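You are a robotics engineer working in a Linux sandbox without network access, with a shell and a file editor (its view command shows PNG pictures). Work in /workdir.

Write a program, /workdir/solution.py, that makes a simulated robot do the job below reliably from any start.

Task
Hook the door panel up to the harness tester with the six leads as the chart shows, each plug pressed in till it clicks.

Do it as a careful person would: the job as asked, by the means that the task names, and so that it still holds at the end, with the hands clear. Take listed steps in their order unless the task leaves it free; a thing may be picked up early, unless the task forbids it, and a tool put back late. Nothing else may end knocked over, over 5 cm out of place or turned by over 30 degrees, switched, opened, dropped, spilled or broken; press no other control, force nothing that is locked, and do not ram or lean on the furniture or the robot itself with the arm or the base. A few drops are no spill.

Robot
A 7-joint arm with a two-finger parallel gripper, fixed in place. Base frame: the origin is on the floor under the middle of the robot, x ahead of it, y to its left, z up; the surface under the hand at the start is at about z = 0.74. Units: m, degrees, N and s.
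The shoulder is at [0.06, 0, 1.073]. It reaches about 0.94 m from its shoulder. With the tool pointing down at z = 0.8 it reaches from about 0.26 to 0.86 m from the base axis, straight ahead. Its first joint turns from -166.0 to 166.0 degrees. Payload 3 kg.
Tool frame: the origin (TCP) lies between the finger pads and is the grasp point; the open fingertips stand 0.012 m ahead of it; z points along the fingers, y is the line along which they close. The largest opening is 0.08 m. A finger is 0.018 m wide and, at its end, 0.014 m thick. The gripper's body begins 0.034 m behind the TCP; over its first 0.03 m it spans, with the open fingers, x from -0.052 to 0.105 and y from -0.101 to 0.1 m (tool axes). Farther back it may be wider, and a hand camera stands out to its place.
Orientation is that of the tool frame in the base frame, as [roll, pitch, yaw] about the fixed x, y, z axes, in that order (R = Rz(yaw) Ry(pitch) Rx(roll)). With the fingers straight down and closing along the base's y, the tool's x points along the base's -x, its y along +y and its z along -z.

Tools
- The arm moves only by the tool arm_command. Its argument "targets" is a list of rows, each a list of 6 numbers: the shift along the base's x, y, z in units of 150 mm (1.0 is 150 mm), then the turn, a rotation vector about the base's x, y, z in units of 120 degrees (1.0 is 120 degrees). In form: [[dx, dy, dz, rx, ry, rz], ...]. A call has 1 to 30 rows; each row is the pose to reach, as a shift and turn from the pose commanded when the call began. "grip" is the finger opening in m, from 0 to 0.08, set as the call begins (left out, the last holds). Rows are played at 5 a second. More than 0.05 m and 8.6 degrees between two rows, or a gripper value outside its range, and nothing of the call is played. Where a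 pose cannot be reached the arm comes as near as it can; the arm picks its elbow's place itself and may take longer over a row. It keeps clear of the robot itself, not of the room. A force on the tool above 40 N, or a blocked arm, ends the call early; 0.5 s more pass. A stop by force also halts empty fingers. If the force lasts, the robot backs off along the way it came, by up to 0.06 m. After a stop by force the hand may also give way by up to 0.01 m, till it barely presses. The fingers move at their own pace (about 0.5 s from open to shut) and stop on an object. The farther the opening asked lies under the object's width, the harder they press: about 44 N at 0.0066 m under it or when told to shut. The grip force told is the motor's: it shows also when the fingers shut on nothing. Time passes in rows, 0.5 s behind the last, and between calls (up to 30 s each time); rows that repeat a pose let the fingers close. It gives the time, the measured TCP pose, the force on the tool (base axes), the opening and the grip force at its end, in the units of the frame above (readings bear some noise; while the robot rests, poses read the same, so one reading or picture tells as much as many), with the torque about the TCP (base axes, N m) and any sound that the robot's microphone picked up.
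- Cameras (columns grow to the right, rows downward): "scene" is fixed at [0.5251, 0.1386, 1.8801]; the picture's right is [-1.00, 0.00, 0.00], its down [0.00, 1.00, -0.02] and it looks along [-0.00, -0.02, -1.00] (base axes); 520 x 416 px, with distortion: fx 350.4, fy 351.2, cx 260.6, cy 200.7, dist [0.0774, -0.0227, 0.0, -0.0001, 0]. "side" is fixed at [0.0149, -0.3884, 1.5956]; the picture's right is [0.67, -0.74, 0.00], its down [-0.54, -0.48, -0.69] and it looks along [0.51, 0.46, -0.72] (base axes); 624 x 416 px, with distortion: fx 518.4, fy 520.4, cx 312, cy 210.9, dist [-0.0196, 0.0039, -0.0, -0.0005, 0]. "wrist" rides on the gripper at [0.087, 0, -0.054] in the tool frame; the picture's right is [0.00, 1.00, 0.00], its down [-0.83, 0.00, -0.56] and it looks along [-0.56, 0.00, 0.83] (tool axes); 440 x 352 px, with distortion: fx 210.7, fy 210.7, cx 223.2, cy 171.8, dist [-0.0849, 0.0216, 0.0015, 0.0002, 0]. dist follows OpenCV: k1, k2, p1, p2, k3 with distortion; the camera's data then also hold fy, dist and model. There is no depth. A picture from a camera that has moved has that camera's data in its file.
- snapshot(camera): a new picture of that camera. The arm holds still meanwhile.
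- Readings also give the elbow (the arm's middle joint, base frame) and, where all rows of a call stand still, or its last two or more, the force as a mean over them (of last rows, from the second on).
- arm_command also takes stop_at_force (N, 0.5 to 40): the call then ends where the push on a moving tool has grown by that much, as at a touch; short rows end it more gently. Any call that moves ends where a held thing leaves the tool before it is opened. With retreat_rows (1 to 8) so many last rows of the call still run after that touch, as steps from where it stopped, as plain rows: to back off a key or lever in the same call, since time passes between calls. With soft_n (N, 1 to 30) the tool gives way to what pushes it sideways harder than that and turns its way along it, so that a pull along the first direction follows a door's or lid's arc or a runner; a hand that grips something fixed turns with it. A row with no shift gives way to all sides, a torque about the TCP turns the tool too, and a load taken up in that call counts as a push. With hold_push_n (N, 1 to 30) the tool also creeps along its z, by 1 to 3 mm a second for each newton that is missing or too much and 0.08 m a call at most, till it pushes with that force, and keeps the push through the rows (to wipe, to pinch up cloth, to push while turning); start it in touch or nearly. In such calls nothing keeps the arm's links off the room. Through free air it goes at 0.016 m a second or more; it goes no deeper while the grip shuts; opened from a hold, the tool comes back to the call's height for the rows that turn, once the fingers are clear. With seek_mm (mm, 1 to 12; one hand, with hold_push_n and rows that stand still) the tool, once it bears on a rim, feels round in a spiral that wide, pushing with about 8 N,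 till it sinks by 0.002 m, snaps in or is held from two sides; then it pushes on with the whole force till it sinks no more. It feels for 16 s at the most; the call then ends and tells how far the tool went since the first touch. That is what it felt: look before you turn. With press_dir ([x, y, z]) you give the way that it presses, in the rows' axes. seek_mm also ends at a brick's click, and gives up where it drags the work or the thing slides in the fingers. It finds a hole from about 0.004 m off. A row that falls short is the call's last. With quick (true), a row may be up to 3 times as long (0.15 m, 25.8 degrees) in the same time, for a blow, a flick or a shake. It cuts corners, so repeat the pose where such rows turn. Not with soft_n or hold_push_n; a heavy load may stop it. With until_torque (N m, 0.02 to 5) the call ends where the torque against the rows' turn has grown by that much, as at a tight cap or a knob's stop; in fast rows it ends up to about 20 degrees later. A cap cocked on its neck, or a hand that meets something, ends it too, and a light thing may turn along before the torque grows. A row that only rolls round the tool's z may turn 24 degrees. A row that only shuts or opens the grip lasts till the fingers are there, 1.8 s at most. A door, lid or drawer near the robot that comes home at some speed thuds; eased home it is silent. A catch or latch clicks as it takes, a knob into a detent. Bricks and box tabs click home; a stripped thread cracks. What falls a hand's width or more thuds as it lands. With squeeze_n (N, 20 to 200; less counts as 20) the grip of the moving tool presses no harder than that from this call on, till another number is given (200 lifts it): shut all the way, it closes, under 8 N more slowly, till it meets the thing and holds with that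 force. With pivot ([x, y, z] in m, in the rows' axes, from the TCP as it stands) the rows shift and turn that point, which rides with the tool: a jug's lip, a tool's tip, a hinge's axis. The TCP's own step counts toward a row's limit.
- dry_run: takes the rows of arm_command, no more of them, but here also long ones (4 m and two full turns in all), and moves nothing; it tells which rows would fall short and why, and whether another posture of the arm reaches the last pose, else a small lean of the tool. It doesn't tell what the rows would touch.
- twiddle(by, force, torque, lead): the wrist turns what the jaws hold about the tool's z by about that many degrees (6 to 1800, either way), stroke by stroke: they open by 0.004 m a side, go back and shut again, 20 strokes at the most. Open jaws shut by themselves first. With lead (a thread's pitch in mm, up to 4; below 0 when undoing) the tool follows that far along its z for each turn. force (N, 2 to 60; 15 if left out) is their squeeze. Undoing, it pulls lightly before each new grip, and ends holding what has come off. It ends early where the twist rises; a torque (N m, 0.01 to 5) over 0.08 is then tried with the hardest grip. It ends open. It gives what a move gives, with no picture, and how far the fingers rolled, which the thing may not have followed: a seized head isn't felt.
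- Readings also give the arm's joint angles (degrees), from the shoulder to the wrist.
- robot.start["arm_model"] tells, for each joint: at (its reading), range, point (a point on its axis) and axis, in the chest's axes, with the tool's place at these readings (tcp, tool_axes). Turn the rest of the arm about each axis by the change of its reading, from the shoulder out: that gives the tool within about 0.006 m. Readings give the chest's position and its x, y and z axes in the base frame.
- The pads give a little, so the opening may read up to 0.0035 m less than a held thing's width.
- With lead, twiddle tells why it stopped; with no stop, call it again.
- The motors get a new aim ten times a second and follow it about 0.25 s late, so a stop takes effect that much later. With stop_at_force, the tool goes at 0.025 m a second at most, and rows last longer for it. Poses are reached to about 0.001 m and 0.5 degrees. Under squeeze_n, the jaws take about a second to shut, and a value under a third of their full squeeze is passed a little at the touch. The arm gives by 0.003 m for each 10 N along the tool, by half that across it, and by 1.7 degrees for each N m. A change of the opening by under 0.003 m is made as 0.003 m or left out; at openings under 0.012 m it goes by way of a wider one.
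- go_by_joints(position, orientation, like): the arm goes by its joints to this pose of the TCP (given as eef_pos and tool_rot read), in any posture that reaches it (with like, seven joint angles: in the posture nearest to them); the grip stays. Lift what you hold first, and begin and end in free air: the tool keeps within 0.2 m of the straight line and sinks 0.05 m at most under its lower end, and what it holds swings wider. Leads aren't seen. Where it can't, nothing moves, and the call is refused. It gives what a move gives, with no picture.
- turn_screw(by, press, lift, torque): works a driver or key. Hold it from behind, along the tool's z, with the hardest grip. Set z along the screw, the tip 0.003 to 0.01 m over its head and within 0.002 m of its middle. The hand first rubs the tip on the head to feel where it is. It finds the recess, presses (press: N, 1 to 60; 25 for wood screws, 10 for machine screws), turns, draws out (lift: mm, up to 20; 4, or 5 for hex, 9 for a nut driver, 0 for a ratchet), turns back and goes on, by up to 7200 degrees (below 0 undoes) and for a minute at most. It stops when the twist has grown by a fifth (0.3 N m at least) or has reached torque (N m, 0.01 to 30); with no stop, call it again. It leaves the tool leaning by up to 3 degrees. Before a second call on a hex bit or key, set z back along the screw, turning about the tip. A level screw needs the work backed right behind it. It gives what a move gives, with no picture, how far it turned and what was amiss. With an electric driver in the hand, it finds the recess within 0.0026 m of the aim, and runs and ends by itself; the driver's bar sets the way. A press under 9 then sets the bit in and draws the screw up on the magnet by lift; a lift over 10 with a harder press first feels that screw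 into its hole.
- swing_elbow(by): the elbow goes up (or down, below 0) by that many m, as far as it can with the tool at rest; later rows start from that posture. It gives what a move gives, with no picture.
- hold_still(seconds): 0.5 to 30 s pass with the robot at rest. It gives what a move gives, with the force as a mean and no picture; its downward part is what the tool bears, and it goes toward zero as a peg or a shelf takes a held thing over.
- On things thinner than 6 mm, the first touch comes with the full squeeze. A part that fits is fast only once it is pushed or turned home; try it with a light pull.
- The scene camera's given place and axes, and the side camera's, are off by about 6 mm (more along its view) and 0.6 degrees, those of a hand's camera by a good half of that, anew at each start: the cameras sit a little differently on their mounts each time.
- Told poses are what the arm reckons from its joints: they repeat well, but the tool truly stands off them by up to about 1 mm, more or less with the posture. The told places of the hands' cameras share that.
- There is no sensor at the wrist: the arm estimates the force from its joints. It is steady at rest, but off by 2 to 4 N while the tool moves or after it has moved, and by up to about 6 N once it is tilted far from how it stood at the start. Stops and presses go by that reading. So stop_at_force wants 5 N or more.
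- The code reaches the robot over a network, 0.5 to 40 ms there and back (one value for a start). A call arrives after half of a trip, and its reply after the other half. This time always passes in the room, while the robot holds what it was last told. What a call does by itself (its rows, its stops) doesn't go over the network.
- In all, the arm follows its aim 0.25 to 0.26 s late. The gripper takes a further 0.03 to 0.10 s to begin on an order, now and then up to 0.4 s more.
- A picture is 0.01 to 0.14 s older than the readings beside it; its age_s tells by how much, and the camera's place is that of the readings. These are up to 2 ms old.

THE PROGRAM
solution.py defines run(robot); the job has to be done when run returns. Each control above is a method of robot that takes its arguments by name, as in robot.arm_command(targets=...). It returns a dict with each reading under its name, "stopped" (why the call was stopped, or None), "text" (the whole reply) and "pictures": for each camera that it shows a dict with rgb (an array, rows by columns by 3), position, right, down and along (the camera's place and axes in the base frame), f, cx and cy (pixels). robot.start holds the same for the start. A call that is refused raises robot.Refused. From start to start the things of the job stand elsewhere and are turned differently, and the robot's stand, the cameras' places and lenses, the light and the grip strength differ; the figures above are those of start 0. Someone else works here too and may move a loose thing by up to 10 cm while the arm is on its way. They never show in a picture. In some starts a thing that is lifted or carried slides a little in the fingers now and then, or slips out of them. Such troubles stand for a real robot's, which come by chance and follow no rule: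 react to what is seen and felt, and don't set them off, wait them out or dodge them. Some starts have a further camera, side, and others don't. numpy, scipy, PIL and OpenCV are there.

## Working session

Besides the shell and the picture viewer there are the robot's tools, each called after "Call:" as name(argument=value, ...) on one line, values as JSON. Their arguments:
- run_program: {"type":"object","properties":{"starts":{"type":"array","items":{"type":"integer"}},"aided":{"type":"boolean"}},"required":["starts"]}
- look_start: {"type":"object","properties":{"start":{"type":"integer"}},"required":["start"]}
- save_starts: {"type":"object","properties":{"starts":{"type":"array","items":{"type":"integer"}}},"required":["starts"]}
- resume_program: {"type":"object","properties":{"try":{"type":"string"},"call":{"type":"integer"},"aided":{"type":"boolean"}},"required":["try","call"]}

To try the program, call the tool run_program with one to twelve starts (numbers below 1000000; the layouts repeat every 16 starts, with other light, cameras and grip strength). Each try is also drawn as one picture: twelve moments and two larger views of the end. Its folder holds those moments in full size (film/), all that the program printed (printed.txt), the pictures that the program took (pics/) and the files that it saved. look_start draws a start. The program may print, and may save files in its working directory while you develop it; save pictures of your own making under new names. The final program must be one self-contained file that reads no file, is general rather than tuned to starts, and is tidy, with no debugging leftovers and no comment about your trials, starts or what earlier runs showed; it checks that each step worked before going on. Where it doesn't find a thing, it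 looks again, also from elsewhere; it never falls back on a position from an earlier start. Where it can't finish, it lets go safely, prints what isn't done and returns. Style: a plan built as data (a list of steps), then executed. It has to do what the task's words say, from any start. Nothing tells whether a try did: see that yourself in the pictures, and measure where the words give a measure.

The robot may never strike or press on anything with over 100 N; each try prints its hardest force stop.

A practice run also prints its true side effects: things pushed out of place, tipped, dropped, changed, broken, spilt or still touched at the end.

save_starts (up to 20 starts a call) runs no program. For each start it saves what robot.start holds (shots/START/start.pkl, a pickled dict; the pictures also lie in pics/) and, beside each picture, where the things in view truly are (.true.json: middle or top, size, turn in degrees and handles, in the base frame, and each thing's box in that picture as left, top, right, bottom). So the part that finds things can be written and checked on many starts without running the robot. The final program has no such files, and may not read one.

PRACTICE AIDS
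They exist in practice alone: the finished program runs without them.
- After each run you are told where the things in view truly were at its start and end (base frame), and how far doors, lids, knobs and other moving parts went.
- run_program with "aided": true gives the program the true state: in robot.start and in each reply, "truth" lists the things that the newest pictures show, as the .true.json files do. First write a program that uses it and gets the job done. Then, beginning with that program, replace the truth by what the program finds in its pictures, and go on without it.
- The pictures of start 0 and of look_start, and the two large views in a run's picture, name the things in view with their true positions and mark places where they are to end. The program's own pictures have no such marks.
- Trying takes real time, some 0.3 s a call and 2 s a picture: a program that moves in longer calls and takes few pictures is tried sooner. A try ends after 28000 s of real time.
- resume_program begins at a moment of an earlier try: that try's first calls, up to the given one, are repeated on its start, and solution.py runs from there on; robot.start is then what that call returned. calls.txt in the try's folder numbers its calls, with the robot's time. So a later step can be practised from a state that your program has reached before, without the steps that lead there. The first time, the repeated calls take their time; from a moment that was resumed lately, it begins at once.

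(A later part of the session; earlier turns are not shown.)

View /workdir/v/end.png

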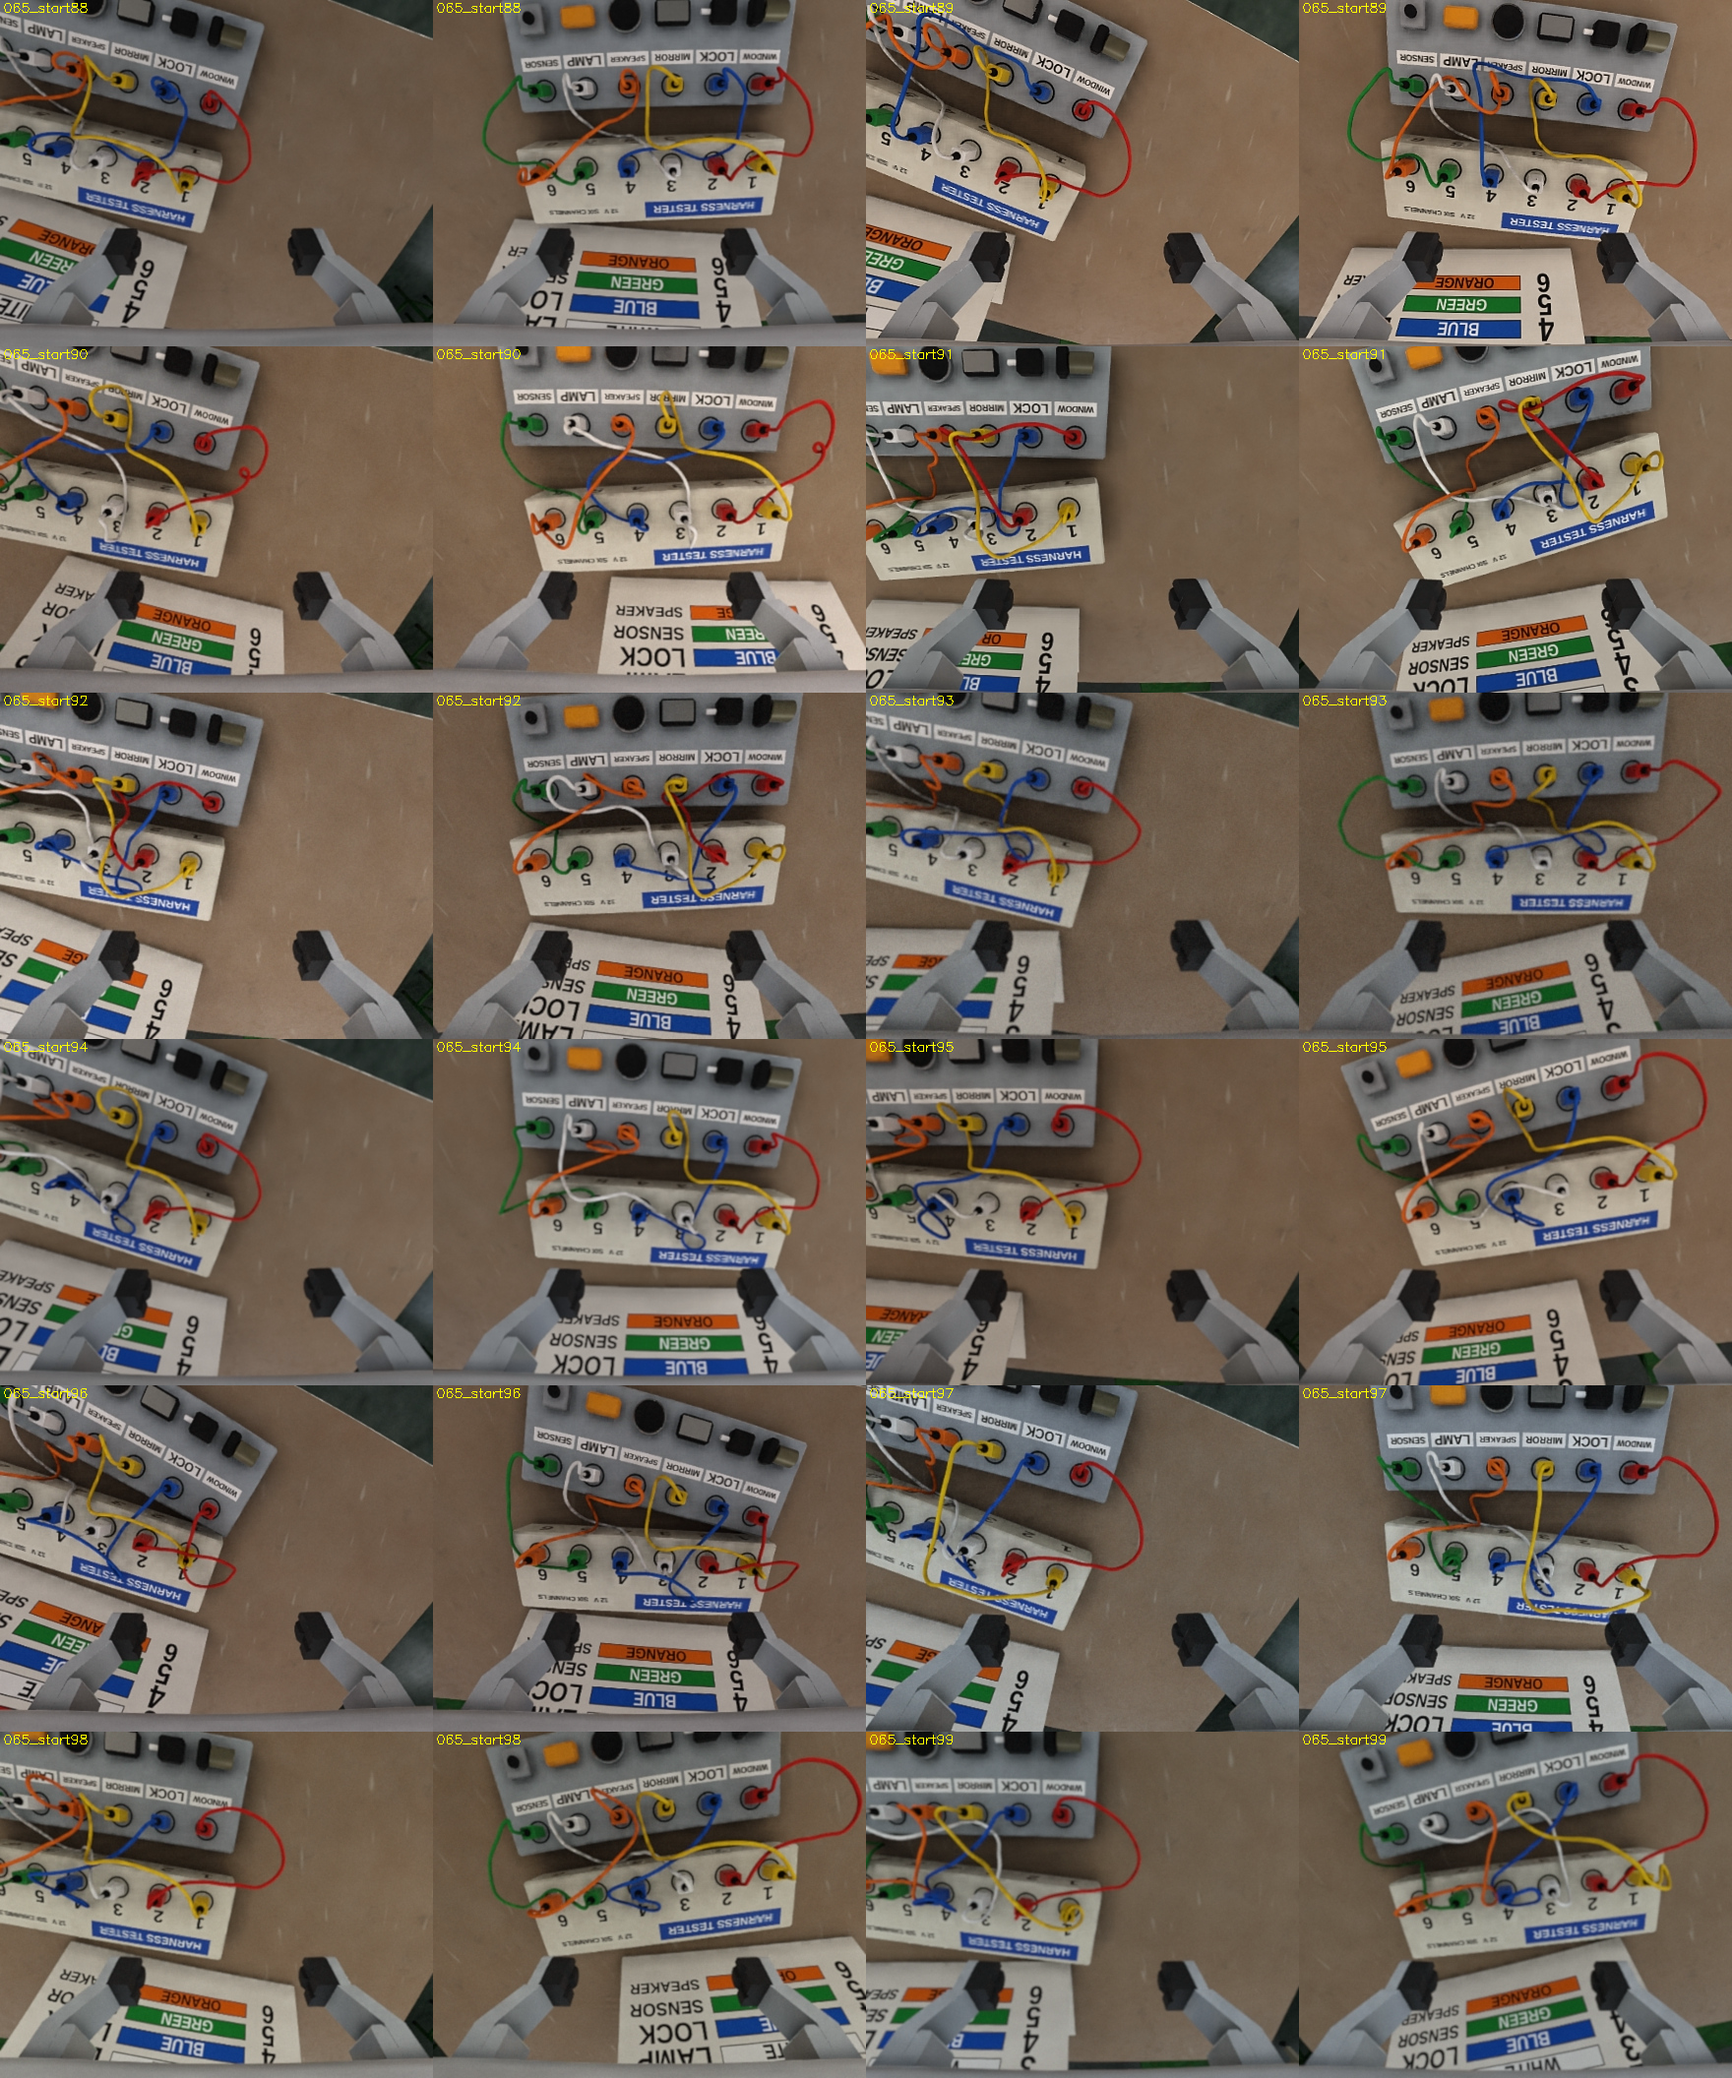

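```bash
cd /workdir && cat src/a_base.py src/b_arm.py src/c_boxes.py
```

```text
"""Hook the door panel up to the harness tester with six leads, as the chart shows."""
import collections
import itertools

import cv2
import numpy as np
from scipy.optimize import least_squares, linear_sum_assignment, minimize
from scipy.spatial.transform import Rotation

# Sizes of the parts, in m.
TABLE_Z = 0.74
PITCH = 0.056                       # from socket to socket
RING = 0.0145                       # radius of the dark ring round a socket
SOCKET_X = (np.arange(6) - 2.5) * PITCH
BOX_END = 0.178                     # half length of either box
HEIGHT = {"tester": 0.060, "panel": 0.034}
DEPTH = {"tester": (-0.028, 0.086), "panel": (-0.108, 0.026)}   # about the socket row

X, Y, Z = np.eye(3)
DOWN = np.diag([-1.0, 1.0, -1.0])


class Trouble(Exception):
    """A step did not work; the message says what was seen or felt."""


# ---------------------------------------------------------------- geometry

def turn(axis, degrees):
    return Rotation.from_rotvec(np.asarray(axis, float) * degrees, degrees=True).as_matrix()


def frame(position=(0, 0, 0), rotation=np.eye(3)):
    pose = np.eye(4)
    pose[:3, :3], pose[:3, 3] = rotation, position
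    return pose


def nudge(six):
    """The frame of a shift (m) and a rotation vector (rad)."""
    return frame(six[:3], cv2.Rodrigues(np.array(six[3:6], float))[0])


def apply(pose, points):
    return np.asarray(points, float) @ pose[:3, :3].T + pose[:3, 3]


def inverse(pose):
    return frame(-pose[:3, :3].T @ pose[:3, 3], pose[:3, :3].T)


def shifted(pose, by):
    return frame(pose[:3, 3] + by, pose[:3, :3])


def unit(vector):
    return vector / np.linalg.norm(vector)


def heading(vector):
    return np.degrees(np.arctan2(vector[1], vector[0]))


def wrap(degrees, low=-180.0):
    return (degrees - low) % 360.0 + low


def angle_between(a, b):
    return np.degrees(np.arccos(np.clip(unit(a) @ unit(b), -1, 1)))


def hand(position, facing, tilt=0.0):
    """A tool pose whose camera looks toward the heading `facing`; tilt > 0 raises the camera."""
    return frame(position, turn(Z, facing) @ turn(Y, tilt) @ DOWN)


def plane_points(pose, xs, ys):
    """A grid of points in a frame's x-y plane, rows along ys."""
    x, y = np.meshgrid(xs, ys)
    return apply(pose, np.stack([x, y, np.zeros_like(x)], -1))


def climb(merit, start, spread, rounds, count, keep):
    """The values near start that have the most merit, by sampling ever closer round the best."""
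    random = np.random.default_rng(0)
    mean, shape = np.array(start, float), np.diag(np.square(spread))
    best = mean
    for _ in range(rounds):
        values = random.multivariate_normal(mean, shape, count)
        values[:2] = mean, best
        elite = values[np.argsort(-merit(values))[:keep]]
        best, shape = elite[0], 0.3 * shape + 0.7 * (elite - mean).T @ (elite - mean) / keep
        mean = elite.mean(0)
    return best


# ---------------------------------------------------------------- pictures

class Picture:
    """A picture with its camera model; `mount` corrects the camera's told place."""

    def __init__(self, data, mount=np.eye(4)):
        self.rgb = np.asarray(data["rgb"], np.float32)
        self.grey = self.rgb.mean(2)
        axes = Rotation.from_matrix(np.array([data["right"], data["down"], data["along"]]).T)
        self.told = frame(data["position"], axes.as_matrix())
        self.pose = self.told @ mount
        self.focal = np.array([data["f"], data.get("fy", data["f"])])
        self.centre = np.array([data["cx"], data["cy"]])
        self.dist = np.array(data.get("dist", np.zeros(5)), float)

    def project(self, points, pose=None):
        local = apply(inverse(self.pose if pose is None else pose), points)
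        depth = np.maximum(local[..., 2], 1e-3)
        x, y = np.clip(local[..., 0] / depth, -9, 9), np.clip(local[..., 1] / depth, -9, 9)
        k1, k2, p1, p2, k3 = self.dist
        r2 = np.minimum(x * x + y * y, 3.0)
        radial = 1 + r2 * (k1 + r2 * (k2 + r2 * k3))
        u = x * radial + 2 * p1 * x * y + p2 * (r2 + 2 * x * x)
        v = y * radial + 2 * p2 * x * y + p1 * (r2 + 2 * y * y)
        return np.stack([u, v], -1) * self.focal + self.centre

    def rays(self, pixels):
        matrix = np.array([[self.focal[0], 0, self.centre[0]],
                           [0, self.focal[1], self.centre[1]], [0, 0, 1]])
        flat = cv2.undistortPointsIter(np.array(pixels, float).reshape(-1, 1, 2), matrix,
                                       self.dist, None, None, (3, 20, 1e-9)).reshape(-1, 2)
        rays = np.c_[flat, np.ones(len(flat))] @ self.pose[:3, :3].T
        return rays / np.linalg.norm(rays, axis=1, keepdims=True)

    def on_level(self, pixels, z):
        """Where the pixels' rays meet a level plane; rays that miss it end far away."""
        eye, rays = self.pose[:3, 3], self.rays(pixels)
        return eye + rays * (z - eye[2]) / np.minimum(rays[:, 2:], -1e-3)

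    def sample(self, image, points, outside=0.0):
        """An image of this picture's size, read where a 2-D array of points shows."""
        pixels = self.project(points).astype(np.float32)
        return cv2.remap(image, pixels[..., 0], pixels[..., 1], cv2.INTER_LINEAR,
                         borderValue=(outside,) * 3)


# ---------------------------------------------------------------- the two boxes

class Box:
    """A box with six sockets. Its frame: on the top amid the row, x to the right, y away."""

    def __init__(self, name, x, y, z, yaw):
        self.name = name
        self.place = np.array([x, y, z, yaw], float)
        self.face = None                                        # the print on its top

    @property
    def pose(self):
        return frame(self.place[:3], turn(Z, self.place[3]))

    @property
    def sockets(self):
        return apply(self.pose, np.outer(SOCKET_X, X))

    @property
    def away(self):
        return self.place[3] + 90


def ring_pattern(step, blur, reach):
    """How a socket looks from above: a dark ring round a dark hole."""
    count = int(round(reach / step))
    fine = (np.arange((2 * count + 1) * 5) - (5 * count + 2)) * step / 5
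    radius = np.hypot(*np.meshgrid(fine, fine))
    light = 1.0 - (np.abs(radius - RING + 0.0008) < 0.0009) - (radius < 0.0048)
    light = cv2.GaussianBlur(light.astype(np.float32), (0, 0), blur / step * 5)
    return np.ascontiguousarray(light[2::5, 2::5])


def socket_rows(picture, name):
    """Rows of six sockets at the height of the named box, best first, as (score, Box, light)."""
    step, z = 0.002, TABLE_Z + HEIGHT[name]
    xs, ys = np.arange(0.1, 0.9, step), np.arange(-0.7, 0.7, step)
    top = picture.sample(picture.grey, plane_points(frame(Z * z), xs, ys))
    pixel = (picture.pose[2, 3] - z) / picture.focal[0]
    pattern = ring_pattern(step, 0.7 * pixel, 0.018)
    half = len(pattern) // 2
    padded = cv2.copyMakeBorder(top, half, half, half, half, cv2.BORDER_REPLICATE)
    match = cv2.matchTemplate(padded, pattern, cv2.TM_CCOEFF_NORMED)
    mean = cv2.blur(top, (15, 15))
    match[cv2.blur(top * top, (15, 15)) - mean ** 2 < (0.06 * mean) ** 2 + 4] = 0
    peaks = np.argwhere((match == cv2.dilate(match, np.ones((9, 9)))) & (match > 0.4))
    peaks = peaks[np.argsort(-match[tuple(peaks.T)])[:80]]
    near = cv2.dilate(match, np.ones((3, 3)))
    rows = []
    for a, b in itertools.combinations(peaks, 2):
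        if abs(np.linalg.norm(a - b) * step / (5 * PITCH) - 1) < 0.03:
            cells = tuple(np.rint(np.linspace(a, b, 6)).astype(int).T)
            middle = np.array([xs[0], ys[0]]) + (a + b)[::-1] / 2 * step
            yaw = wrap(heading((b - a)[::-1]) - heading(middle), -180) % 180 - 180 + heading(middle)
            score = (near[cells].mean() + near[cells].min()) / 2
            rows.append((score, Box(name, *middle, z, yaw), np.median(mean[cells])))
    return sorted(rows, key=lambda row: -row[0])


# ---------------------------------------------------------------- the arm

class Arm:
    """Moves the tool and keeps the newest readings."""

    def __init__(self, robot):
        self.robot, self.state = robot, robot.start
        self.model = robot.start["arm_model"]
        self.chest = frame(robot.start["chest position"], np.array(robot.start["chest axes"]).T)
        self.correction = np.eye(4)
        self.clicked, self.pops = False, 0                      # plugs heard going home and coming out
        self.told_mount = inverse(self.pose) @ Picture(robot.start["pictures"]["wrist"]).told

    @property
    def pose(self):
        rotation = Rotation.from_euler("xyz", self.state["tool_rot"], degrees=True)
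        return frame(self.state["eef_pos"], rotation.as_matrix())

    @property
    def position(self):
        return self.pose[:3, 3]

    @property
    def opening(self):
        return self.state["opening"]

    @property
    def slipped(self):
        """Whether the last move ended because something slid out of the fingers."""
        return "left the tool" in str(self.state.get("stopped"))

    def snap(self, camera="wrist"):
        data = self.robot.snapshot(camera=camera)["pictures"][camera]
        return Picture(data, self.correction if camera == "wrist" else np.eye(4))

    def viewpoint(self, target, distance, facing, tilt):
        """The tool pose that has the target in the clear part of the hand's picture."""
        camera = hand((0, 0, 0), facing, tilt) @ self.told_mount
        return hand(target - apply(camera, unit(Z - 0.2 * Y) * distance), facing, tilt)

    def forward(self, joints):
        """The tool pose at these joint angles, and its Jacobian."""
        pose, axes, points = self.chest, [], []
        for axis, point, change in zip(self.model["axis"], self.model["point"],
                                       joints - np.array(self.model["at"])):
            axes.append(pose[:3, :3] @ axis)
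            points.append(apply(pose, point))
            spin = cv2.Rodrigues(np.radians(change) * np.array(axis))[0]
            pose = pose @ frame(point - spin @ point, spin)
        pose = pose @ frame(self.model["tcp"], np.array(self.model["tool_axes"]).T)
        return pose, np.vstack([np.cross(axes, pose[:3, 3] - np.array(points)).T, np.transpose(axes)])

    def posture(self, pose):
        """Joint angles for a pose with the elbow up, or None where there are none."""
        azimuth, facing, _ = self.parts(pose)
        if abs(facing - azimuth - 45) > 170:
            return None
        joints = np.array([azimuth, 20, 0, 115, 0, 45, azimuth - facing])
        for _ in range(30):
            now, jacobian = self.forward(joints)
            error = np.r_[pose[:3, 3] - now[:3, 3],
                          cv2.Rodrigues(pose[:3, :3] @ now[:3, :3].T)[0].ravel()]
            if np.abs(error).max() < 1e-3:
                low, high = np.array(self.model["range"]).T
                return joints if np.all((joints > low + 4) & (joints < high - 4)) else None
            scaled = jacobian * [1, 1, 0.5, 1, 0.5, 1, 1]
            step = scaled.T @ np.linalg.solve(scaled @ scaled.T + 1e-4 * np.eye(6), error)
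            step = np.degrees(step) * [1, 1, 0.5, 1, 0.5, 1, 1]
            joints = joints + step * min(1.0, 20 / np.abs(step).max())
        return None

    def strain(self, pose):
        """How awkward a pose is for the arm: 0 is easy, infinite is out of reach."""
        joints = self.posture(pose)
        if joints is None:
            return np.inf
        excess = [abs(joints[4]) - 50, abs(joints[6] + 45) - 140, 40 - joints[3], joints[3] - 148, 20 - joints[5]]
        return np.maximum(excess, 0) @ (1, 1, 1, 2.5, 2.5) / 30

    def at_height(self, pose, z):
        """The pose at another height, drawn in where the arm is too short for it."""
        pose = shifted(pose, Z * (z - pose[2, 3]))
        arm = apply(pose, Z * -0.21) - apply(self.chest, self.model["point"][1])
        level = arm * (1, 1, 0)
        return shifted(pose, -unit(level) * max(np.linalg.norm(level) - np.sqrt(0.775 ** 2 - 1.2 * arm[2] ** 2), 0))

    @staticmethod
    def parts(pose):
        """A pose's azimuth, its facing within the wrist's range, and its lean."""
        azimuth = heading(pose[:3, 3])
        upright = Rotation.from_matrix(pose[:3, :3] @ DOWN)
        _, _, z, w = upright.as_quat()
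        facing = wrap(2 * np.degrees(np.arctan2(z, w)), azimuth - 135)
        lean = (Rotation.from_matrix(turn(Z, -facing)) * upright).as_rotvec(degrees=True)
        return azimuth, facing, lean

    def line(self, start, goal, step=0.04):
        """Poses from start to goal that turn the way the wrist can."""
        (_, facing0, lean0), (_, facing1, lean1) = self.parts(start), self.parts(goal)
        if abs(facing1 - facing0) > 345:
            facing1 = wrap(facing1, facing0 - 180)
        swing = np.hypot(facing1 - facing0, np.linalg.norm(lean1 - lean0))
        count = int(max(np.linalg.norm(goal[:3, 3] - start[:3, 3]) / step, swing / 7.5)) + 1
        return [frame(start[:3, 3] + share * (goal[:3, 3] - start[:3, 3]),
                      turn(Z, facing0 + share * (facing1 - facing0))
                      @ turn(lean0 + share * (lean1 - lean0), 1.0) @ DOWN)
                for share in np.arange(1, count + 1) / count]

    def across(self, start, goal, z, step):
        """Poses from above start to above goal at this height, all within reach."""
        first = self.at_height(start, z)
        return [first] + [self.at_height(pose, z) for pose in self.line(first, self.at_height(goal, z), step)]

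    def play(self, poses, **options):
        """Run through the poses; returns why the arm stopped early, or None."""
        while poses:
            start, rows = self.pose, []
            for pose in poses[:30]:
                spin = Rotation.from_matrix(pose[:3, :3] @ start[:3, :3].T).as_rotvec(degrees=True)
                if np.linalg.norm(spin) > 165 and rows:
                    break
                rows.append([*((pose[:3, 3] - start[:3, 3]) / 0.15).tolist(), *(spin / 120).tolist()])
            self.state = self.robot.arm_command(targets=rows, **options)
            heard = str(self.state.get("heard"))
            self.clicked = "snap" in heard or "click" in heard or self.clicked and "pop" not in heard
            self.pops += heard.count("pop")
            poses = poses[len(rows):]
            if self.state["stopped"]:
                return self.state["stopped"]
            if poses and np.linalg.norm(self.position - start[:3, 3] - np.array(rows[-1][:3]) * 0.15) > 0.006:
                return "fell short"
        return None

    def go(self, *goals, step=0.04, **options):
        poses, start = [], self.pose
        for goal in goals:
            poses += self.line(start, goal, step)
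            start = goal
        return self.play(poses, **options)

    def touch(self, *goals, step=0.04, force=10):
        """A slow move that ends at a touch; returns whether it arrived."""
        self.go(*goals, step=step, stop_at_force=force)
        return np.linalg.norm(self.position - goals[-1][:3, 3]) < 0.004

    def press(self, force, rows=5, **options):
        """Push straight down from where the tool stands."""
        self.play([self.pose] * rows, hold_push_n=force, press_dir=[0, 0, -1], **options)

    def ease(self):
        """Take the load off a tool that presses down or pulls up."""
        push = self.state["contact_force"][2]
        if abs(push) > 5:
            self.play([shifted(self.pose, Z * 0.0003 * push)] * 2)

    @property
    def twisted(self):
        """Whether the shoulder has wandered off its plain posture."""
        return abs(self.state["joint angles"][2]) > 25

    def untwist(self, pose):
        """Take up the plain posture at a pose high in free air."""
        self.state = self.robot.go_by_joints(
            position=pose[:3, 3].tolist(), like=self.posture(pose).tolist(),
            orientation=Rotation.from_matrix(pose[:3, :3]).as_euler("xyz", degrees=True).tolist())


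def find_boxes(picture):
    """Both boxes roughly, from one picture that shows all twelve sockets."""
    for score, tester, light in socket_rows(picture, "tester")[:2]:
        for other, panel, dim in socket_rows(picture, "panel")[:3]:
            x, y, _ = apply(inverse(tester.pose), panel.place[:3])
            if min(score, other) > 0.6 and light > dim and abs(x) < 0.1 and -0.2 < y < -0.05:
                return tester, panel
    return None


def ring_sightings(picture, box):
    """The pixels of the box's sockets that this picture shows clearly, by socket."""
    step, found = 0.0005, {}
    offsets = np.arange(-54, 55) * step
    for index, socket in enumerate(box.sockets):
        place = frame(socket, box.pose[:3, :3])
        patch = picture.sample(picture.grey, plane_points(place, offsets, offsets), np.nan)
        sight = socket - picture.pose[:3, 3]
        if np.isnan(patch[18:-18, 18:-18]).any() or angle_between(sight, -Z) > 55:
            continue
        pattern = ring_pattern(step, 0.7 * np.linalg.norm(sight) / picture.focal[0], 0.017)
        match = cv2.matchTemplate(np.nan_to_num(patch), pattern, cv2.TM_CCOEFF_NORMED)
        _, best, _, (column, row) = cv2.minMaxLoc(match[1:-1, 1:-1])
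        if best > 0.65:
            peak = [centre + 1 - (len(match) - 1) / 2 + (c - a) / (2 * (2 * b - a - c) + 1e-9)
                    for centre, (a, b, c) in ((column, match[row + 1, column:column + 3]),
                                              (row, match[row:row + 3, column + 1]))]
            found[index] = picture.project(apply(place, np.r_[peak, 0] * step))
    return found


def socket_offset(picture, box, index):
    """How far a socket lies from where it is thought to be, by the rings in one picture."""
    rings = ring_sightings(picture, box)
    if not rings:
        return np.zeros(3)
    offsets = picture.on_level(list(rings.values()), box.place[2]) - box.sockets[list(rings)]
    weights = (np.linalg.norm(offsets, axis=1) < 0.003) / (1 + np.abs(np.array(list(rings)) - index)) ** 2
    return weights @ offsets / (weights.sum() + 0.02)


def cable_side(picture, socket):
    """The level direction from a socket to the cables that cross its ring, or None where the ring is whole."""
    angles = np.arange(0, 360, 5)
    ways = np.array([turn(Z, angle)[:, 0] for angle in angles])
    spokes = picture.sample(picture.rgb, socket + ways[:, None] * np.linspace(RING - 0.004, RING + 0.0025, 14)[:, None])
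    bright = spokes.max(2)
    ring = bright[:, 3:-3].min(1)
    depth = 1 - ring / (np.minimum(bright[:, :4].max(1), bright[:, -4:].max(1)) + 1)
    tinted = ((bright - spokes.min(2)) / (bright + 15))[:, 5:-5].mean(1) > 0.42
    crossed = angles[(depth < 0.4 * np.median(depth)) | tinted]
    if not len(crossed):
        return None
    return -ways[np.abs(wrap(angles[:, None] - crossed)).min(1).argmax()]


def adjust(pictures, boxes):
    """Fit the boxes and the hand camera's mounting to all pictures; returns the mounting."""
    spread = np.array([0.004] * 3 + [0.008] * 3)
    tops = np.array([TABLE_Z + HEIGHT[box.name] for box in boxes])
    values = np.r_[np.zeros(6), boxes[0].place, boxes[1].place]
    for _ in range(3):
        seen = [(picture, which, ring_sightings(picture, box))
                for picture in pictures for which, box in enumerate(boxes)]
        seen = [entry for entry in seen if entry[2]]

        def misfit(v):
            sockets = [Box("", *v[6:10]).sockets, Box("", *v[10:]).sockets]
            errors = [picture.project(sockets[which][list(rings)], picture.told @ nudge(v[:6]))
                      - list(rings.values()) for picture, which, rings in seen]
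            return np.r_[np.concatenate(errors).ravel() / 0.5, v[:6] / spread, (v[[8, 12]] - tops) / 0.0002]

        if sum(len(rings) for _, _, rings in seen) < 30:
            raise Trouble("too few sockets showed in the pictures")
        fit = least_squares(misfit, values, loss="soft_l1", x_scale="jac")
        values = fit.x
        boxes[0].place, boxes[1].place = values[6:10], values[10:]
        for picture in pictures:
            picture.pose = picture.told @ nudge(values[:6])
    if np.median(np.abs(fit.fun)) > 2.0:
        raise Trouble("the pictures disagree on where the sockets are")
    return nudge(values[:6])


def top_print(picture, box, yaw=0.0, margin=0):
    """The print on a box's top, at 2 mm a pixel and evened out for light; NaN where it is not in view."""
    near, far = DEPTH[box.name]
    xs, ys = (low + 0.002 * np.arange(-margin, round((high - low) / 0.002) + margin)
              for low, high in ((0.006 - BOX_END, BOX_END - 0.004), (max(near, -0.05) + 0.006, far - 0.004)))
    grey = picture.sample(picture.grey, plane_points(box.pose @ frame(rotation=turn(Z, yaw)), xs, ys), np.nan)
    seen = np.isfinite(grey).astype(np.float32)
    light = np.log(np.nan_to_num(grey) + 10) * seen
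    fine, coarse = (cv2.GaussianBlur(light, (0, 0), blur) / (cv2.GaussianBlur(seen, (0, 0), blur) + 1e-6)
                    for blur in (0.8, 4))
    return np.where(seen, np.clip(fine - coarse, -0.3, 0.3), np.float32(np.nan))


def follow(picture, box):
    """Find a box again by its print if the picture shows that it has been shifted."""
    def likeness(place):
        seen = top_print(picture, Box(box.name, *place))
        known = np.isfinite(seen)
        return np.corrcoef(seen[known], box.face[known])[0, 1] if known.mean() > 0.4 else 0.0

    def search(yaw):
        match = cv2.matchTemplate(np.nan_to_num(top_print(picture, box, yaw, 60)), box.face, cv2.TM_CCORR_NORMED)
        _, score, _, corner = cv2.minMaxLoc(match)
        return score, box.place + (*turn(Z, box.place[3] + yaw)[:2, :2] @ (np.array(corner) - 60) * 0.002, 0, yaw)

    def refine(place):
        units = np.array([(0.0015, 0, 0, 0), (0, 0.0015, 0, 0), (0, 0, 0, 0.6)])
        fit = minimize(lambda v: -likeness(place + v @ units), np.zeros(3), method="Nelder-Mead",
                       options={"initial_simplex": np.eye(4, 3, -1), "xatol": 0.1, "fatol": 0.001})
        return -fit.fun, place + fit.x @ units

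    if np.isnan(top_print(picture, box)).mean() > 0.5 or angle_between(box.place[:3] - picture.pose[:3, 3], -Z) > 50:
        return
    stayed = likeness(box.place)
    fits = [refine(box.place)]
    if stayed < 0.55:
        score, place = refine(max(map(search, range(-30, 31)), key=lambda fit: fit[0])[1])
        whole = np.isfinite(top_print(picture, Box(box.name, *place))).mean() > 0.85
        # the sockets repeat along the top, so a long shift has to show on all of it
        if np.linalg.norm((place - box.place)[:2]) < 0.025 or whole and score > max(fits[0][0] + 0.2, 0.5):
            fits.append((score, place))
    score, place = max(fits, key=lambda fit: fit[0])
    if score > max(0.42, stayed + 0.1):
        print(f"the {box.name} has been shifted by {np.linalg.norm((place - box.place)[:2]):.3f} m")
        box.place = place
```

```bash
cd /workdir && cat src/d_chart.py src/e_plugs.py src/e_z_hold.py
```

```text
# ---------------------------------------------------------------- the chart

CHART_SIZE = (0.43, 0.305)
CHART_ROWS = 0.222 - 0.033 * np.arange(6)       # up the sheet from its foot
CHART_BAR = (-0.120, 0.073)                     # across the sheet from its middle
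CHART_WORDS = (0.079, 0.208)
HUES = {"red": 0, "orange": 22, "yellow": 48, "green": 128, "blue": 220}


def find_chart(picture, tester):
    """The chart's frame: amid its foot, x to the right, y up the sheet."""
    step = 0.003
    xs, ys = np.arange(-0.21, 0.21, step), np.arange(0.015, 0.3, step)
    bars = (np.abs(ys[:, None] - CHART_ROWS).min(1) < 0.011)[:, None]
    pattern = 0.8 * (bars & (xs > CHART_BAR[0]) & (xs < CHART_BAR[1])) + 0.7 * (ys > 0.266)[:, None]
    pattern = cv2.GaussianBlur(pattern.astype(np.float32), (0, 0), 0.8)
    vivid = np.ptp(picture.rgb, axis=2) / (picture.rgb.max(2) + 30)

    def pose(x, y, yaw, lean):
        return tester.pose @ frame((x, y, -HEIGHT["tester"]), turn(Z, yaw) @ turn(X, 90 - lean))

    def match(place, across):
        sheet = picture.sample(vivid, plane_points(pose(*place), across, ys))
        return cv2.matchTemplate(sheet, pattern, cv2.TM_CCOEFF_NORMED)[0]

    wide, guesses = np.arange(-0.45, 0.45, step), []
    for y, yaw in itertools.product(np.arange(0.1, 0.32, 0.008), range(-24, 25, 4)):
        scores = match((0, y, yaw, 30), wide)
        slide = wide[scores.argmax()] - xs[0]
        guesses.append((scores.max(), *(turn(Z, yaw)[:2, 0] * slide + [0, y]), yaw, 30))
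    start = np.array(max(guesses)[1:])
    simplex = start + np.vstack([np.zeros(4), np.diag([0.004, 0.004, 2, 2])])
    fit = minimize(lambda place: -match(place, xs)[0], start, method="Nelder-Mead",
                   options={"initial_simplex": simplex, "xatol": 0.01, "fatol": 1e-4})
    if -fit.fun < 0.55:
        raise Trouble("the chart does not show")
    return pose(*fit.x)


def word_shape(picture, pose, xs, ys):
    """The print within a patch, cut to its outline and scaled to a standard size."""
    patch = picture.sample(picture.grey, plane_points(pose, xs, ys))
    ink = np.clip(1 - patch / np.percentile(patch, 90), 0, 1)
    dark = ink > 0.45 * np.percentile(ink, 97)
    middle, busy = len(ys) // 2, np.r_[False, dark.mean(1) > 0.12, False]
    top = middle - np.argmin(busy[middle + 1::-1]) + 1
    bottom = middle + np.argmin(busy[middle + 1:])
    columns = np.flatnonzero(dark[top:bottom].mean(0) > 0.1) if bottom - top > 3 else []
    if len(columns) < 4:
        raise Trouble("a word could not be made out")
    shape = cv2.resize(ink[top:bottom, columns[0]:columns[-1] + 1], (96, 16),
                       interpolation=cv2.INTER_AREA)
    shape = cv2.GaussianBlur(shape, (0, 0), 1.0)
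    return unit((shape - shape.mean()).ravel())


def pair_up(likeness, what):
    """The best one-to-one pairing, if every swap of two pairs is clearly worse."""
    _, pairs = linear_sum_assignment(-likeness)
    table = likeness[:, pairs]
    loss = np.add.outer(np.diag(table), np.diag(table)) - table - table.T + np.eye(len(pairs))
    if loss.min() < 0.15:
        raise Trouble(f"the chart's {what} are not clear")
    return pairs


def read_chart(sheet, chart, labels, panel):
    """The chart's rows as (lead colour, tester socket, panel socket), sockets from the left."""
    bars = [sheet.sample(sheet.rgb, plane_points(chart, CHART_BAR[0] + np.arange(0.008, 0.03, 0.002),
                                                 y + np.arange(-0.005, 0.005, 0.002)))
            for y in CHART_ROWS]
    hue, vivid, _ = cv2.cvtColor(np.median(bars, axis=(1, 2))[None] / 255, cv2.COLOR_RGB2HSV)[0].T
    likeness = [vivid * (1 - np.minimum(np.abs(wrap(hue - h)), 60) / 60) for h in HUES.values()]
    colours = pair_up(np.array(likeness + [1 - vivid]).T, "colours")
    words = [word_shape(sheet, chart, np.arange(*CHART_WORDS, 0.0007),
                        y + np.arange(-0.0161, 0.0162, 0.0007)) for y in CHART_ROWS]
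    names = [word_shape(labels, panel.pose, x + np.arange(-0.025, 0.0251, 0.0003),
                        np.arange(-0.041, -0.0269, 0.0003)) for x in SOCKET_X]
    sockets = pair_up(np.array(words) @ np.array(names).T, "words")
    return [([*HUES, "white"][colour], row, int(socket))
            for row, (colour, socket) in enumerate(zip(colours, sockets))]


# ---------------------------------------------------------------- finding plugs

# A plug's frame: amid its body, z toward the nose, y across the wide side.
THICK, WIDE, LONG = 0.015, 0.018, 0.028
TIP = 0.0245                        # from the body's middle to the end of the nose
NOSE = 0.011
SLEEVE = (0.0038, 0.0022, -0.022)   # its radius at the body and at its end, and where it ends
CHROMA = {"red": (0.75, 0.135, 0.115), "orange": (0.635, 0.285, 0.08), "yellow": (0.52, 0.42, 0.06),
          "green": (0.16, 0.59, 0.25), "blue": (0.11, 0.27, 0.62)}
DULL = np.array([0.37, 0.33, 0.30], np.float32)
FACES = np.array([[0, 1, 3, 2], [4, 6, 7, 5], [0, 4, 5, 1], [2, 3, 7, 6], [0, 2, 6, 4], [1, 5, 7, 3]])
EDGES = np.array([(a, b) for a, b in itertools.combinations(range(8), 2) if a ^ b in (1, 2, 4)])
ROUND_FACE = np.array([[sum(((a, b) == pair) - ((b, a) == pair) for pair in zip(face, face[1:] + face))
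                        for a, b in EDGES.tolist()] for face in FACES.tolist()], float)


def block(low, high):
    """The eight corners of an upright block."""
    return np.array(list(itertools.product(*zip(low, high))), float)


def taper(z0, half0, z1, half1):
    corners = block((-1, -1, z0), (1, 1, z1))
    corners[0::2, :2] *= half0
    corners[1::2, :2] *= half1
    return corners


PLUG_PARTS = np.array([taper(-0.0135, (0.0073, 0.0088), 0.0135, (0.0073, 0.0088)),     # body
                       taper(0.0135, (0.0035, 0.005), TIP, (0.0035, 0.005)),           # nose
                       taper(-0.022, 0.0024, -0.0135, 0.0034),                         # sleeve
                       taper(-0.032, 0.0018, -0.023, 0.0018)])                         # cable


class View:
    """A hand-camera picture sorted into the leads' colours and black."""

    def __init__(self, picture, balance):
        self.picture = picture
        rgb = cv2.GaussianBlur(picture.rgb, (0, 0), 0.6) * balance
        light = rgb.sum(2, keepdims=True)
        tint = (rgb + 30 * DULL) / (light + 30) - DULL
        tones = np.array(list(CHROMA.values()), np.float32) - DULL
        lengths = np.linalg.norm(tones, axis=1)
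        along = tint @ (tones / lengths[:, None]).T
        amount = np.clip((along / lengths - 0.5) * 4 + 0.5, 0, 1) * (along == along.max(2, keepdims=True))
        self.colour = dict(zip(CHROMA, np.moveaxis(amount, 2, 0)))
        brown = (np.abs(tint - (0.03, 0.0, -0.03)).max(2) < 0.025) & (light[..., 0] > 90)
        table = np.median(light[brown]) if brown.mean() > 0.05 else np.median(light) * 0.6
        neutral = np.clip((0.055 - np.abs(tint + DULL - 1 / 3).max(2)) / 0.02, 0, 1)
        self.colour["white"] = np.clip((rgb[..., 2] / table - 0.38) / 0.14, 0, 1) * neutral
        self.dark = np.clip((0.52 - light[..., 0] / table) / 0.2, 0, 1) * (1 - amount.max(2))
        self.bare = (np.abs(tint - (0.03, 0.0, -0.03)).max(2) < 0.04) & (self.dark < 0.2)
        self.open = np.ones(light.shape[:2], np.float32)
        self.telling = {name: self.open.copy() for name in self.colour}

    def blank(self, corners, masks):
        """Clear the masks where a convex thing with these corners shows."""
        share = np.linspace(0, 1, 9)[:, None, None]
        points = (corners[EDGES[:, 0]] * share + corners[EDGES[:, 1]] * (1 - share)).reshape(-1, 3)
        points = points[apply(inverse(self.picture.pose), points)[:, 2] > 0.01]
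        if len(points) > 2:
            outline = cv2.convexHull(np.rint(self.picture.project(points)).astype(np.int32))
            for mask in masks:
                cv2.fillConvexPoly(mask, outline, 0.0)

    def own(self, colour):
        return self.colour[colour] * self.telling[colour] * self.open

    def clutter(self):
        return np.max([self.own(colour) for colour in self.colour], 0)

    def evidence(self, colour):
        """For each part of a plug, what every pixel says for it, summed along the rows."""
        own, dark, telling = self.own(colour), self.dark, self.telling[colour]
        other = np.clip(1 - own - dark, 0, 1)
        black = dark - other - 0.2 * own
        votes = [own - other * telling - 0.2 * dark, black, black, own - 0.3 * other * telling]
        return [np.cumsum(np.pad(v * self.open, 1), 1, dtype=np.float32) for v in votes]

    def filled(self, colour, points, size):
        """How far a patch of this size round each point has the colour, from 0 to 1."""
        distance = np.linalg.norm(points - self.picture.pose[:3, 3], axis=-1).mean()
        width = int(size * self.picture.focal[0] / distance) // 2 * 2 + 1
        return self.picture.sample(cv2.blur(self.own(colour), (width, width)), points)


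class PlugFit:
    """Scores plug poses by how well their outlines enclose the right pixels."""

    def __init__(self, views, colour):
        self.views = [(view.picture, view.evidence(colour)) for view in views]

    def scores(self, positions, rotations):
        """About 1 for a plug that is there, by pose and view."""
        corners = np.einsum("nij,pcj->npci", rotations, PLUG_PARTS) + positions[:, None, None]
        share = ((np.arange(5) + 0.5) / 5)[:, None].astype(np.float32)
        scores = []
        for picture, sums in self.views:
            pixels = picture.project(corners).astype(np.float32)
            a = pixels[:, :, FACES[:, 2]] - pixels[:, :, FACES[:, 0]]
            b = pixels[:, :, FACES[:, 3]] - pixels[:, :, FACES[:, 1]]
            outline = (a[..., 0] * b[..., 1] > a[..., 1] * b[..., 0]) @ ROUND_FACE
            first, span = pixels[:, :, EDGES[:, 0]], pixels[:, :, EDGES[:, 1]] - pixels[:, :, EDGES[:, 0]]
            spots = (first[..., None, :] + span[..., None, :] * share).reshape(len(pixels), 4, -1, 2)
            read = np.stack([cv2.remap(sums[part], spots[:, part, :, 0] + 0.5, spots[:, part, :, 1] + 1,
                                       cv2.INTER_LINEAR, borderMode=cv2.BORDER_REPLICATE)
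                             for part in range(4)], 1).reshape(len(pixels), 4, 12, -1).mean(-1)
            depth = apply(inverse(picture.pose), positions.mean(0))[2]
            scores.append((read * outline * span[..., 1]).sum((1, 2))
                          / (0.027 * picture.focal[0] / depth) ** 2)
        return np.array(scores).T

    def climb(self, poses_of, start, spread, cost=None, rounds=10, count=120):
        """The best (score, pose) near start, where poses_of maps values to poses."""
        def merit(values):
            poses = poses_of(values)
            return self.scores(*poses).mean(1) - (cost(*poses) if cost else 0)

        best = climb(merit, start, spread, rounds, count, count // 8)[None]
        return merit(best)[0], frame(*(part[0] for part in poses_of(best)))

    def lying(self, centre, floor):
        """The best (score, pose) of a plug that lies flat near this centre."""
        fits = []
        for roll, half in ((0, THICK / 2), (90, WIDE / 2)):
            def poses_of(v):
                spin = Rotation.from_rotvec(np.outer(v[:, 2], Z), degrees=True).as_matrix()
                return (np.c_[v[:, :2], np.full(len(v), floor + half)],
                        spin @ turn(Y, 90) @ turn(Z, roll))
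            trials = np.array([(*centre[:2], yaw) for yaw in range(0, 360, 10)])
            yaw = trials[self.scores(*poses_of(trials)).mean(1).argmax(), 2]
            fits += [self.climb(poses_of, (*centre[:2], yaw + flip), (0.002, 0.002, 8), rounds=7, count=64)
                     for flip in (0, 180)]
        return max(fits, key=lambda fit: fit[0])

    def free(self, centre):
        """The best (score, pose) of a plug near this centre, however it is turned."""
        trials = Rotation.random(600, random_state=0).as_matrix()
        order = np.argsort(-self.scores(np.tile(centre, (600, 1)), trials).mean(1))
        seeds = []
        for rotation in trials[order]:
            if len(seeds) < 3 and all(rotation[:, 2] @ seed[:, 2] < 0.6 for seed in seeds):
                seeds.append(rotation)

        def under_table(positions, rotations):
            lowest = (rotations[:, 2] @ PLUG_PARTS[:2].reshape(-1, 3).T).min(1) + positions[:, 2]
            return 40 * np.maximum(TABLE_Z - 0.001 - lowest, 0)

        fits = [self.climb(lambda v: (v[:, :3], seed @ Rotation.from_rotvec(v[:, 3:], degrees=True).as_matrix()),
                           (*centre, 0, 0, 0), (0.002,) * 3 + (12, 12, 25), under_table)
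                for seed in seeds + [seeds[0] @ turn(Y, 180)]]
        return max(fits, key=lambda fit: fit[0])

    def best(self, centre):
        """A flat pose where it explains the pictures nearly as well as any, else the free one."""
        free = self.free(centre)
        if free[1][2, 3] < TABLE_Z + 0.018:
            flat = self.lying(free[1][:3, 3], TABLE_Z)
            if flat[0] > free[0] - 0.05:
                return flat
        return free

    def score(self, pose):
        return self.scores(pose[None, :3, 3], pose[None, :3, :3]).mean()

    def near(self, pose):
        """The best (score, pose) by a small level shift and turn."""
        def poses_of(v):
            spin = Rotation.from_rotvec(np.outer(v[:, 2], Z), degrees=True).as_matrix()
            return pose[:3, 3] + np.c_[v[:, :2], np.zeros(len(v))], spin @ pose[:3, :3]

        return self.climb(poses_of, (0, 0, 0), (0.002, 0.002, 4), rounds=7, count=80)


def find_plugs(views, colour, around, reach):
    """The plugs of this colour that all the views show near a point, as (score, pose)."""
    offsets = np.arange(-reach, reach, 0.003)
    layers = np.array([plane_points(frame((*around[:2], TABLE_Z + z)), offsets, offsets)
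                       for z in np.r_[np.arange(0.008, 0.05, 0.005), np.arange(0.055, 0.14, 0.008)]])
    filled = np.array([np.min([view.filled(colour, layer, 0.013) for view in views], 0)
                       for layer in layers])
    points, fit, plugs = layers[filled > 0.6], PlugFit(views, colour), []
    merit = filled[filled > 0.6] - 3 * (points[:, 2] - TABLE_Z)
    while len(points) and len(plugs) < 4:
        seed = points[merit.argmax()]
        plugs.append(fit.best(points[np.linalg.norm(points - seed, axis=1) < 0.012].mean(0)))
        apart = [np.linalg.norm(np.cross(points - centre, unit(centre - view.picture.pose[:3, 3])), axis=1)
                 for view in views for centre in (seed, plugs[-1][1][:3, 3])]
        keep = np.min(apart, 0) > 0.017
        points, merit = points[keep], merit[keep]
    return sorted((plug for plug in plugs if plug[0] > 0.45), key=lambda plug: -plug[0])


def is_empty(views, colour, socket):
    """Whether all views show a socket's hole, or none shows the plug's colour above it and no lead hides it."""
    def read(view, mask, size, point):
        return view.picture.sample(cv2.blur(mask, (size, size)), point[None, None]).item()

    hole = min(read(view, view.dark, 3, socket) for view in views)
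    plug = max(read(view, view.colour[colour], 7, socket + Z * LONG / 2) for view in views)
    hidden = min(max(read(view, view.colour[other], 7, socket + Z * LONG / 2) for other in CHROMA) for view in views)
    return hole > 0.45 or (max(plug, hidden) < 0.15 and colour != "white")


def cable_runs(views, colour, around, reach):
    """Places where the views show a single cable of this colour, as low as they allow, as (point, heading)."""
    offsets, points = np.arange(-reach, reach, 0.002), np.zeros((0, 3))
    masks = [cv2.dilate(view.own(colour), np.ones((3, 3))) for view in views]
    for z in np.arange(0.002, 0.16, 0.004):
        layer = plane_points(frame((*around[:2], TABLE_Z + z)), offsets, offsets)
        found = layer[np.min([view.picture.sample(mask, layer) for view, mask in zip(views, masks)], 0) > 0.5]
        for pixel in np.rint(views[0].picture.project(found)).astype(int).tolist():
            cv2.circle(masks[0], pixel, 2, 0.0, -1)
        points = np.vstack([points, found])
    runs = []
    for index in np.unique(np.floor(points / 0.012), axis=0, return_index=True)[1]:
        near = points[np.linalg.norm((points - points[index]) * (1, 1, 0.5), axis=1) < 0.012]
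        if len(near) > 12:
            (across, along), axes = np.linalg.eigh(np.cov(near[:, :2].T))
            if across < 0.003 ** 2 and along > 3 * across:
                runs.append((near.mean(0), heading(axes[:, 1])))
    return runs


# ---------------------------------------------------------------- the plug in the fingers

CHAMFER = 0.0016                    # of the body's edges


class Hold:
    """How a plug sits between the fingers: its middle, its angle toward the camera, the side held.
    `side` is 1 where the cable leaves away from the camera, else -1."""

    def __init__(self, middle, angle, wide, side=1):
        self.middle, self.angle, self.wide = np.array(middle, float), angle, wide
        self.side = np.sign(angle) if abs(angle) > 15 else side

    @property
    def pose(self):
        return frame(self.middle, turn(Y, self.angle) @ turn(Z, 0 if self.wide else 90))

    @property
    def tip(self):
        return apply(self.pose, Z * TIP)

    @property
    def width(self):
        return WIDE if self.wide else THICK

    @property
    def overlap(self):
        """How much of the plug's side lies on a pad, in square millimetres."""
        pad = plane_points(frame(rotation=turn(X, 90)), np.arange(-0.0085, 0.009, 0.001), np.arange(-0.0085, 0.012, 0.001))
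        x, _, z = np.abs(apply(inverse(frame(self.middle, turn(Y, self.angle))), pad)).T
        return np.sum((x < (THICK + WIDE - self.width) / 2 - 0.001) & (z < LONG / 2 - 0.001))


def steps(image):
    """How much an image rises downward and rightward, as a share of its level there."""
    image = cv2.GaussianBlur(np.maximum(image, 0), (0, 0), 0.7)
    level = cv2.dilate(image, np.ones((7, 7))) + 6
    return [cv2.Sobel(image, -1, dx, 1 - dx, ksize=3) / level / 4 for dx in (0, 1)]


def edge_matcher(picture, tool, colour, balance, wide):
    """A function that tells how well each edge of a plug shows, the nose's three first,
    for rows of (middle, angle) in the tool's frame."""
    rgb = picture.rgb * np.float32(balance)
    lighter, brighter = steps(rgb.mean(2))
    if colour in CHROMA:
        tone = np.float32(CHROMA[colour]) - 1 / 3
        down, rightward = steps(rgb @ (tone / np.abs(tone).sum()))
        top, bottom, left, right = down, -down, rightward, -rightward
    else:                                                       # white may be darker than what is behind it
        top, left = (np.abs(change).max(2) for change in steps(rgb))
        down, bottom, right = lighter, top, left
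    front, side, nose, cheek = (THICK / 2, WIDE / 2, 0.0035, 0.005) if wide else (WIDE / 2, THICK / 2, 0.005, 0.0035)
    body = np.array([(x * (front - CHAMFER * cut), z * (LONG / 2 - CHAMFER * (1 - cut)))
                     for x in (1, -1) for z in (1, -1) for cut in (0, 1)])
    middle, flanks = (-0.0008, 0.0008), (0.0018 - side, side - 0.0018)

    def matches(values):
        spin = Rotation.from_rotvec(np.outer(values[:, 3], Y), degrees=True).as_matrix()

        def pixels(section, ys):
            points = np.array([(x, y, z) for y in ys for x, z in section])
            spots = picture.project(apply(tool, points @ spin.transpose(0, 2, 1) + values[:, None, :3]))
            return spots.reshape(len(values), len(ys), len(section), 2).astype(np.float32)

        def edge(section, ys, choose):
            spots = pixels(section, ys)
            return np.take_along_axis(spots, choose(spots[..., 1:], 2)[:, :, None], 2)[:, :, 0]

        def read(image, spots):
            return cv2.remap(image, spots[..., 0], spots[..., 1], cv2.INTER_CUBIC).mean(1)

        def unless_hidden(match, upper, lower):
            return 0.15 + (match - 0.15) * np.clip((lower - upper)[:, 0, 1] / 3, 0, 1)

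        tip = edge([(nose, TIP), (-nose, TIP)], (-0.002, 0, 0.002), np.argmin)
        brow = edge([*body[:2], (nose, LONG / 2)], middle, np.argmin)
        collar = edge([*body[2:4], (SLEEVE[0], -LONG / 2)], middle, np.argmax)
        cuff = edge([SLEEVE[1:]], middle, np.argmax)
        sides = pixels([(front - 0.001, z) for z in np.linspace(-0.01, 0.01, 5)], (-side, side))
        cheeks = pixels([(nose, z) for z in (0.019, 0.021, 0.023)], (-cheek, cheek))
        return np.array([unless_hidden(-read(lighter, tip), tip[:, 1:], brow[:, :1]),
                         -read(brighter, cheeks[:, 0]), read(brighter, cheeks[:, 1]), read(down, brow),
                         read(top, edge(body, flanks, np.argmin)), read(bottom, edge(body, flanks, np.argmax)),
                         -read(down, collar), unless_hidden(read(down, cuff), collar, cuff),
                         read(left, sides[:, 0]), read(right, sides[:, 1])])

    return matches


def fit_hold(picture, tool, colour, balance, guess):
    """The hold whose edges best match the picture, as (match, Hold); a good match is over 0.25."""
    matches, expected = edge_matcher(picture, tool, colour, balance, guess.wide), np.r_[guess.middle, guess.angle]

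    def merit(values):
        surprise = (((values - expected) / (0.003, 0.0005, 0.003, 8)) ** 2).sum(1)
        return matches(values).sum(0) - 0.3 * np.log1p(surprise / 3)

    fits = np.array([climb(merit, expected, (0.0025, 0.0004, 0.0025, 7), 8, 1200, 40)]
                    + [climb(merit, (0, 0, 0.012, angle), (0.005, 0.0004, 0.005, 15), 9, 1200, 30)
                       for angle in (-60, -20, 15, 50, 85)])
    best = fits[merit(fits).argmax()]
    angle = best[3] - 180 * (guess.side < 0 and best[3] > 60)   # its two ends look alike
    return matches(best[None]).mean(), Hold(best[:3], angle, guess.wide, guess.side)


def fit_rise(picture, seat, colour, balance, wide):
    """How far a plug stands above its seat, a frame amid the plug when it is home, as (match, rise)."""
    matches = edge_matcher(picture, seat, colour, balance, wide)

    def merit(values):
        return matches(values)[3:].sum(0) - 0.1 * ((values / (0.0004, 0.0008, 0.02, 2)) ** 2).sum(1)

    best = climb(merit, (0, 0, -0.002, 0), (0.0005, 0.0008, 0.003, 2), 6, 800, 30)
    return matches(best[None])[3:].mean(), -best[2]
```

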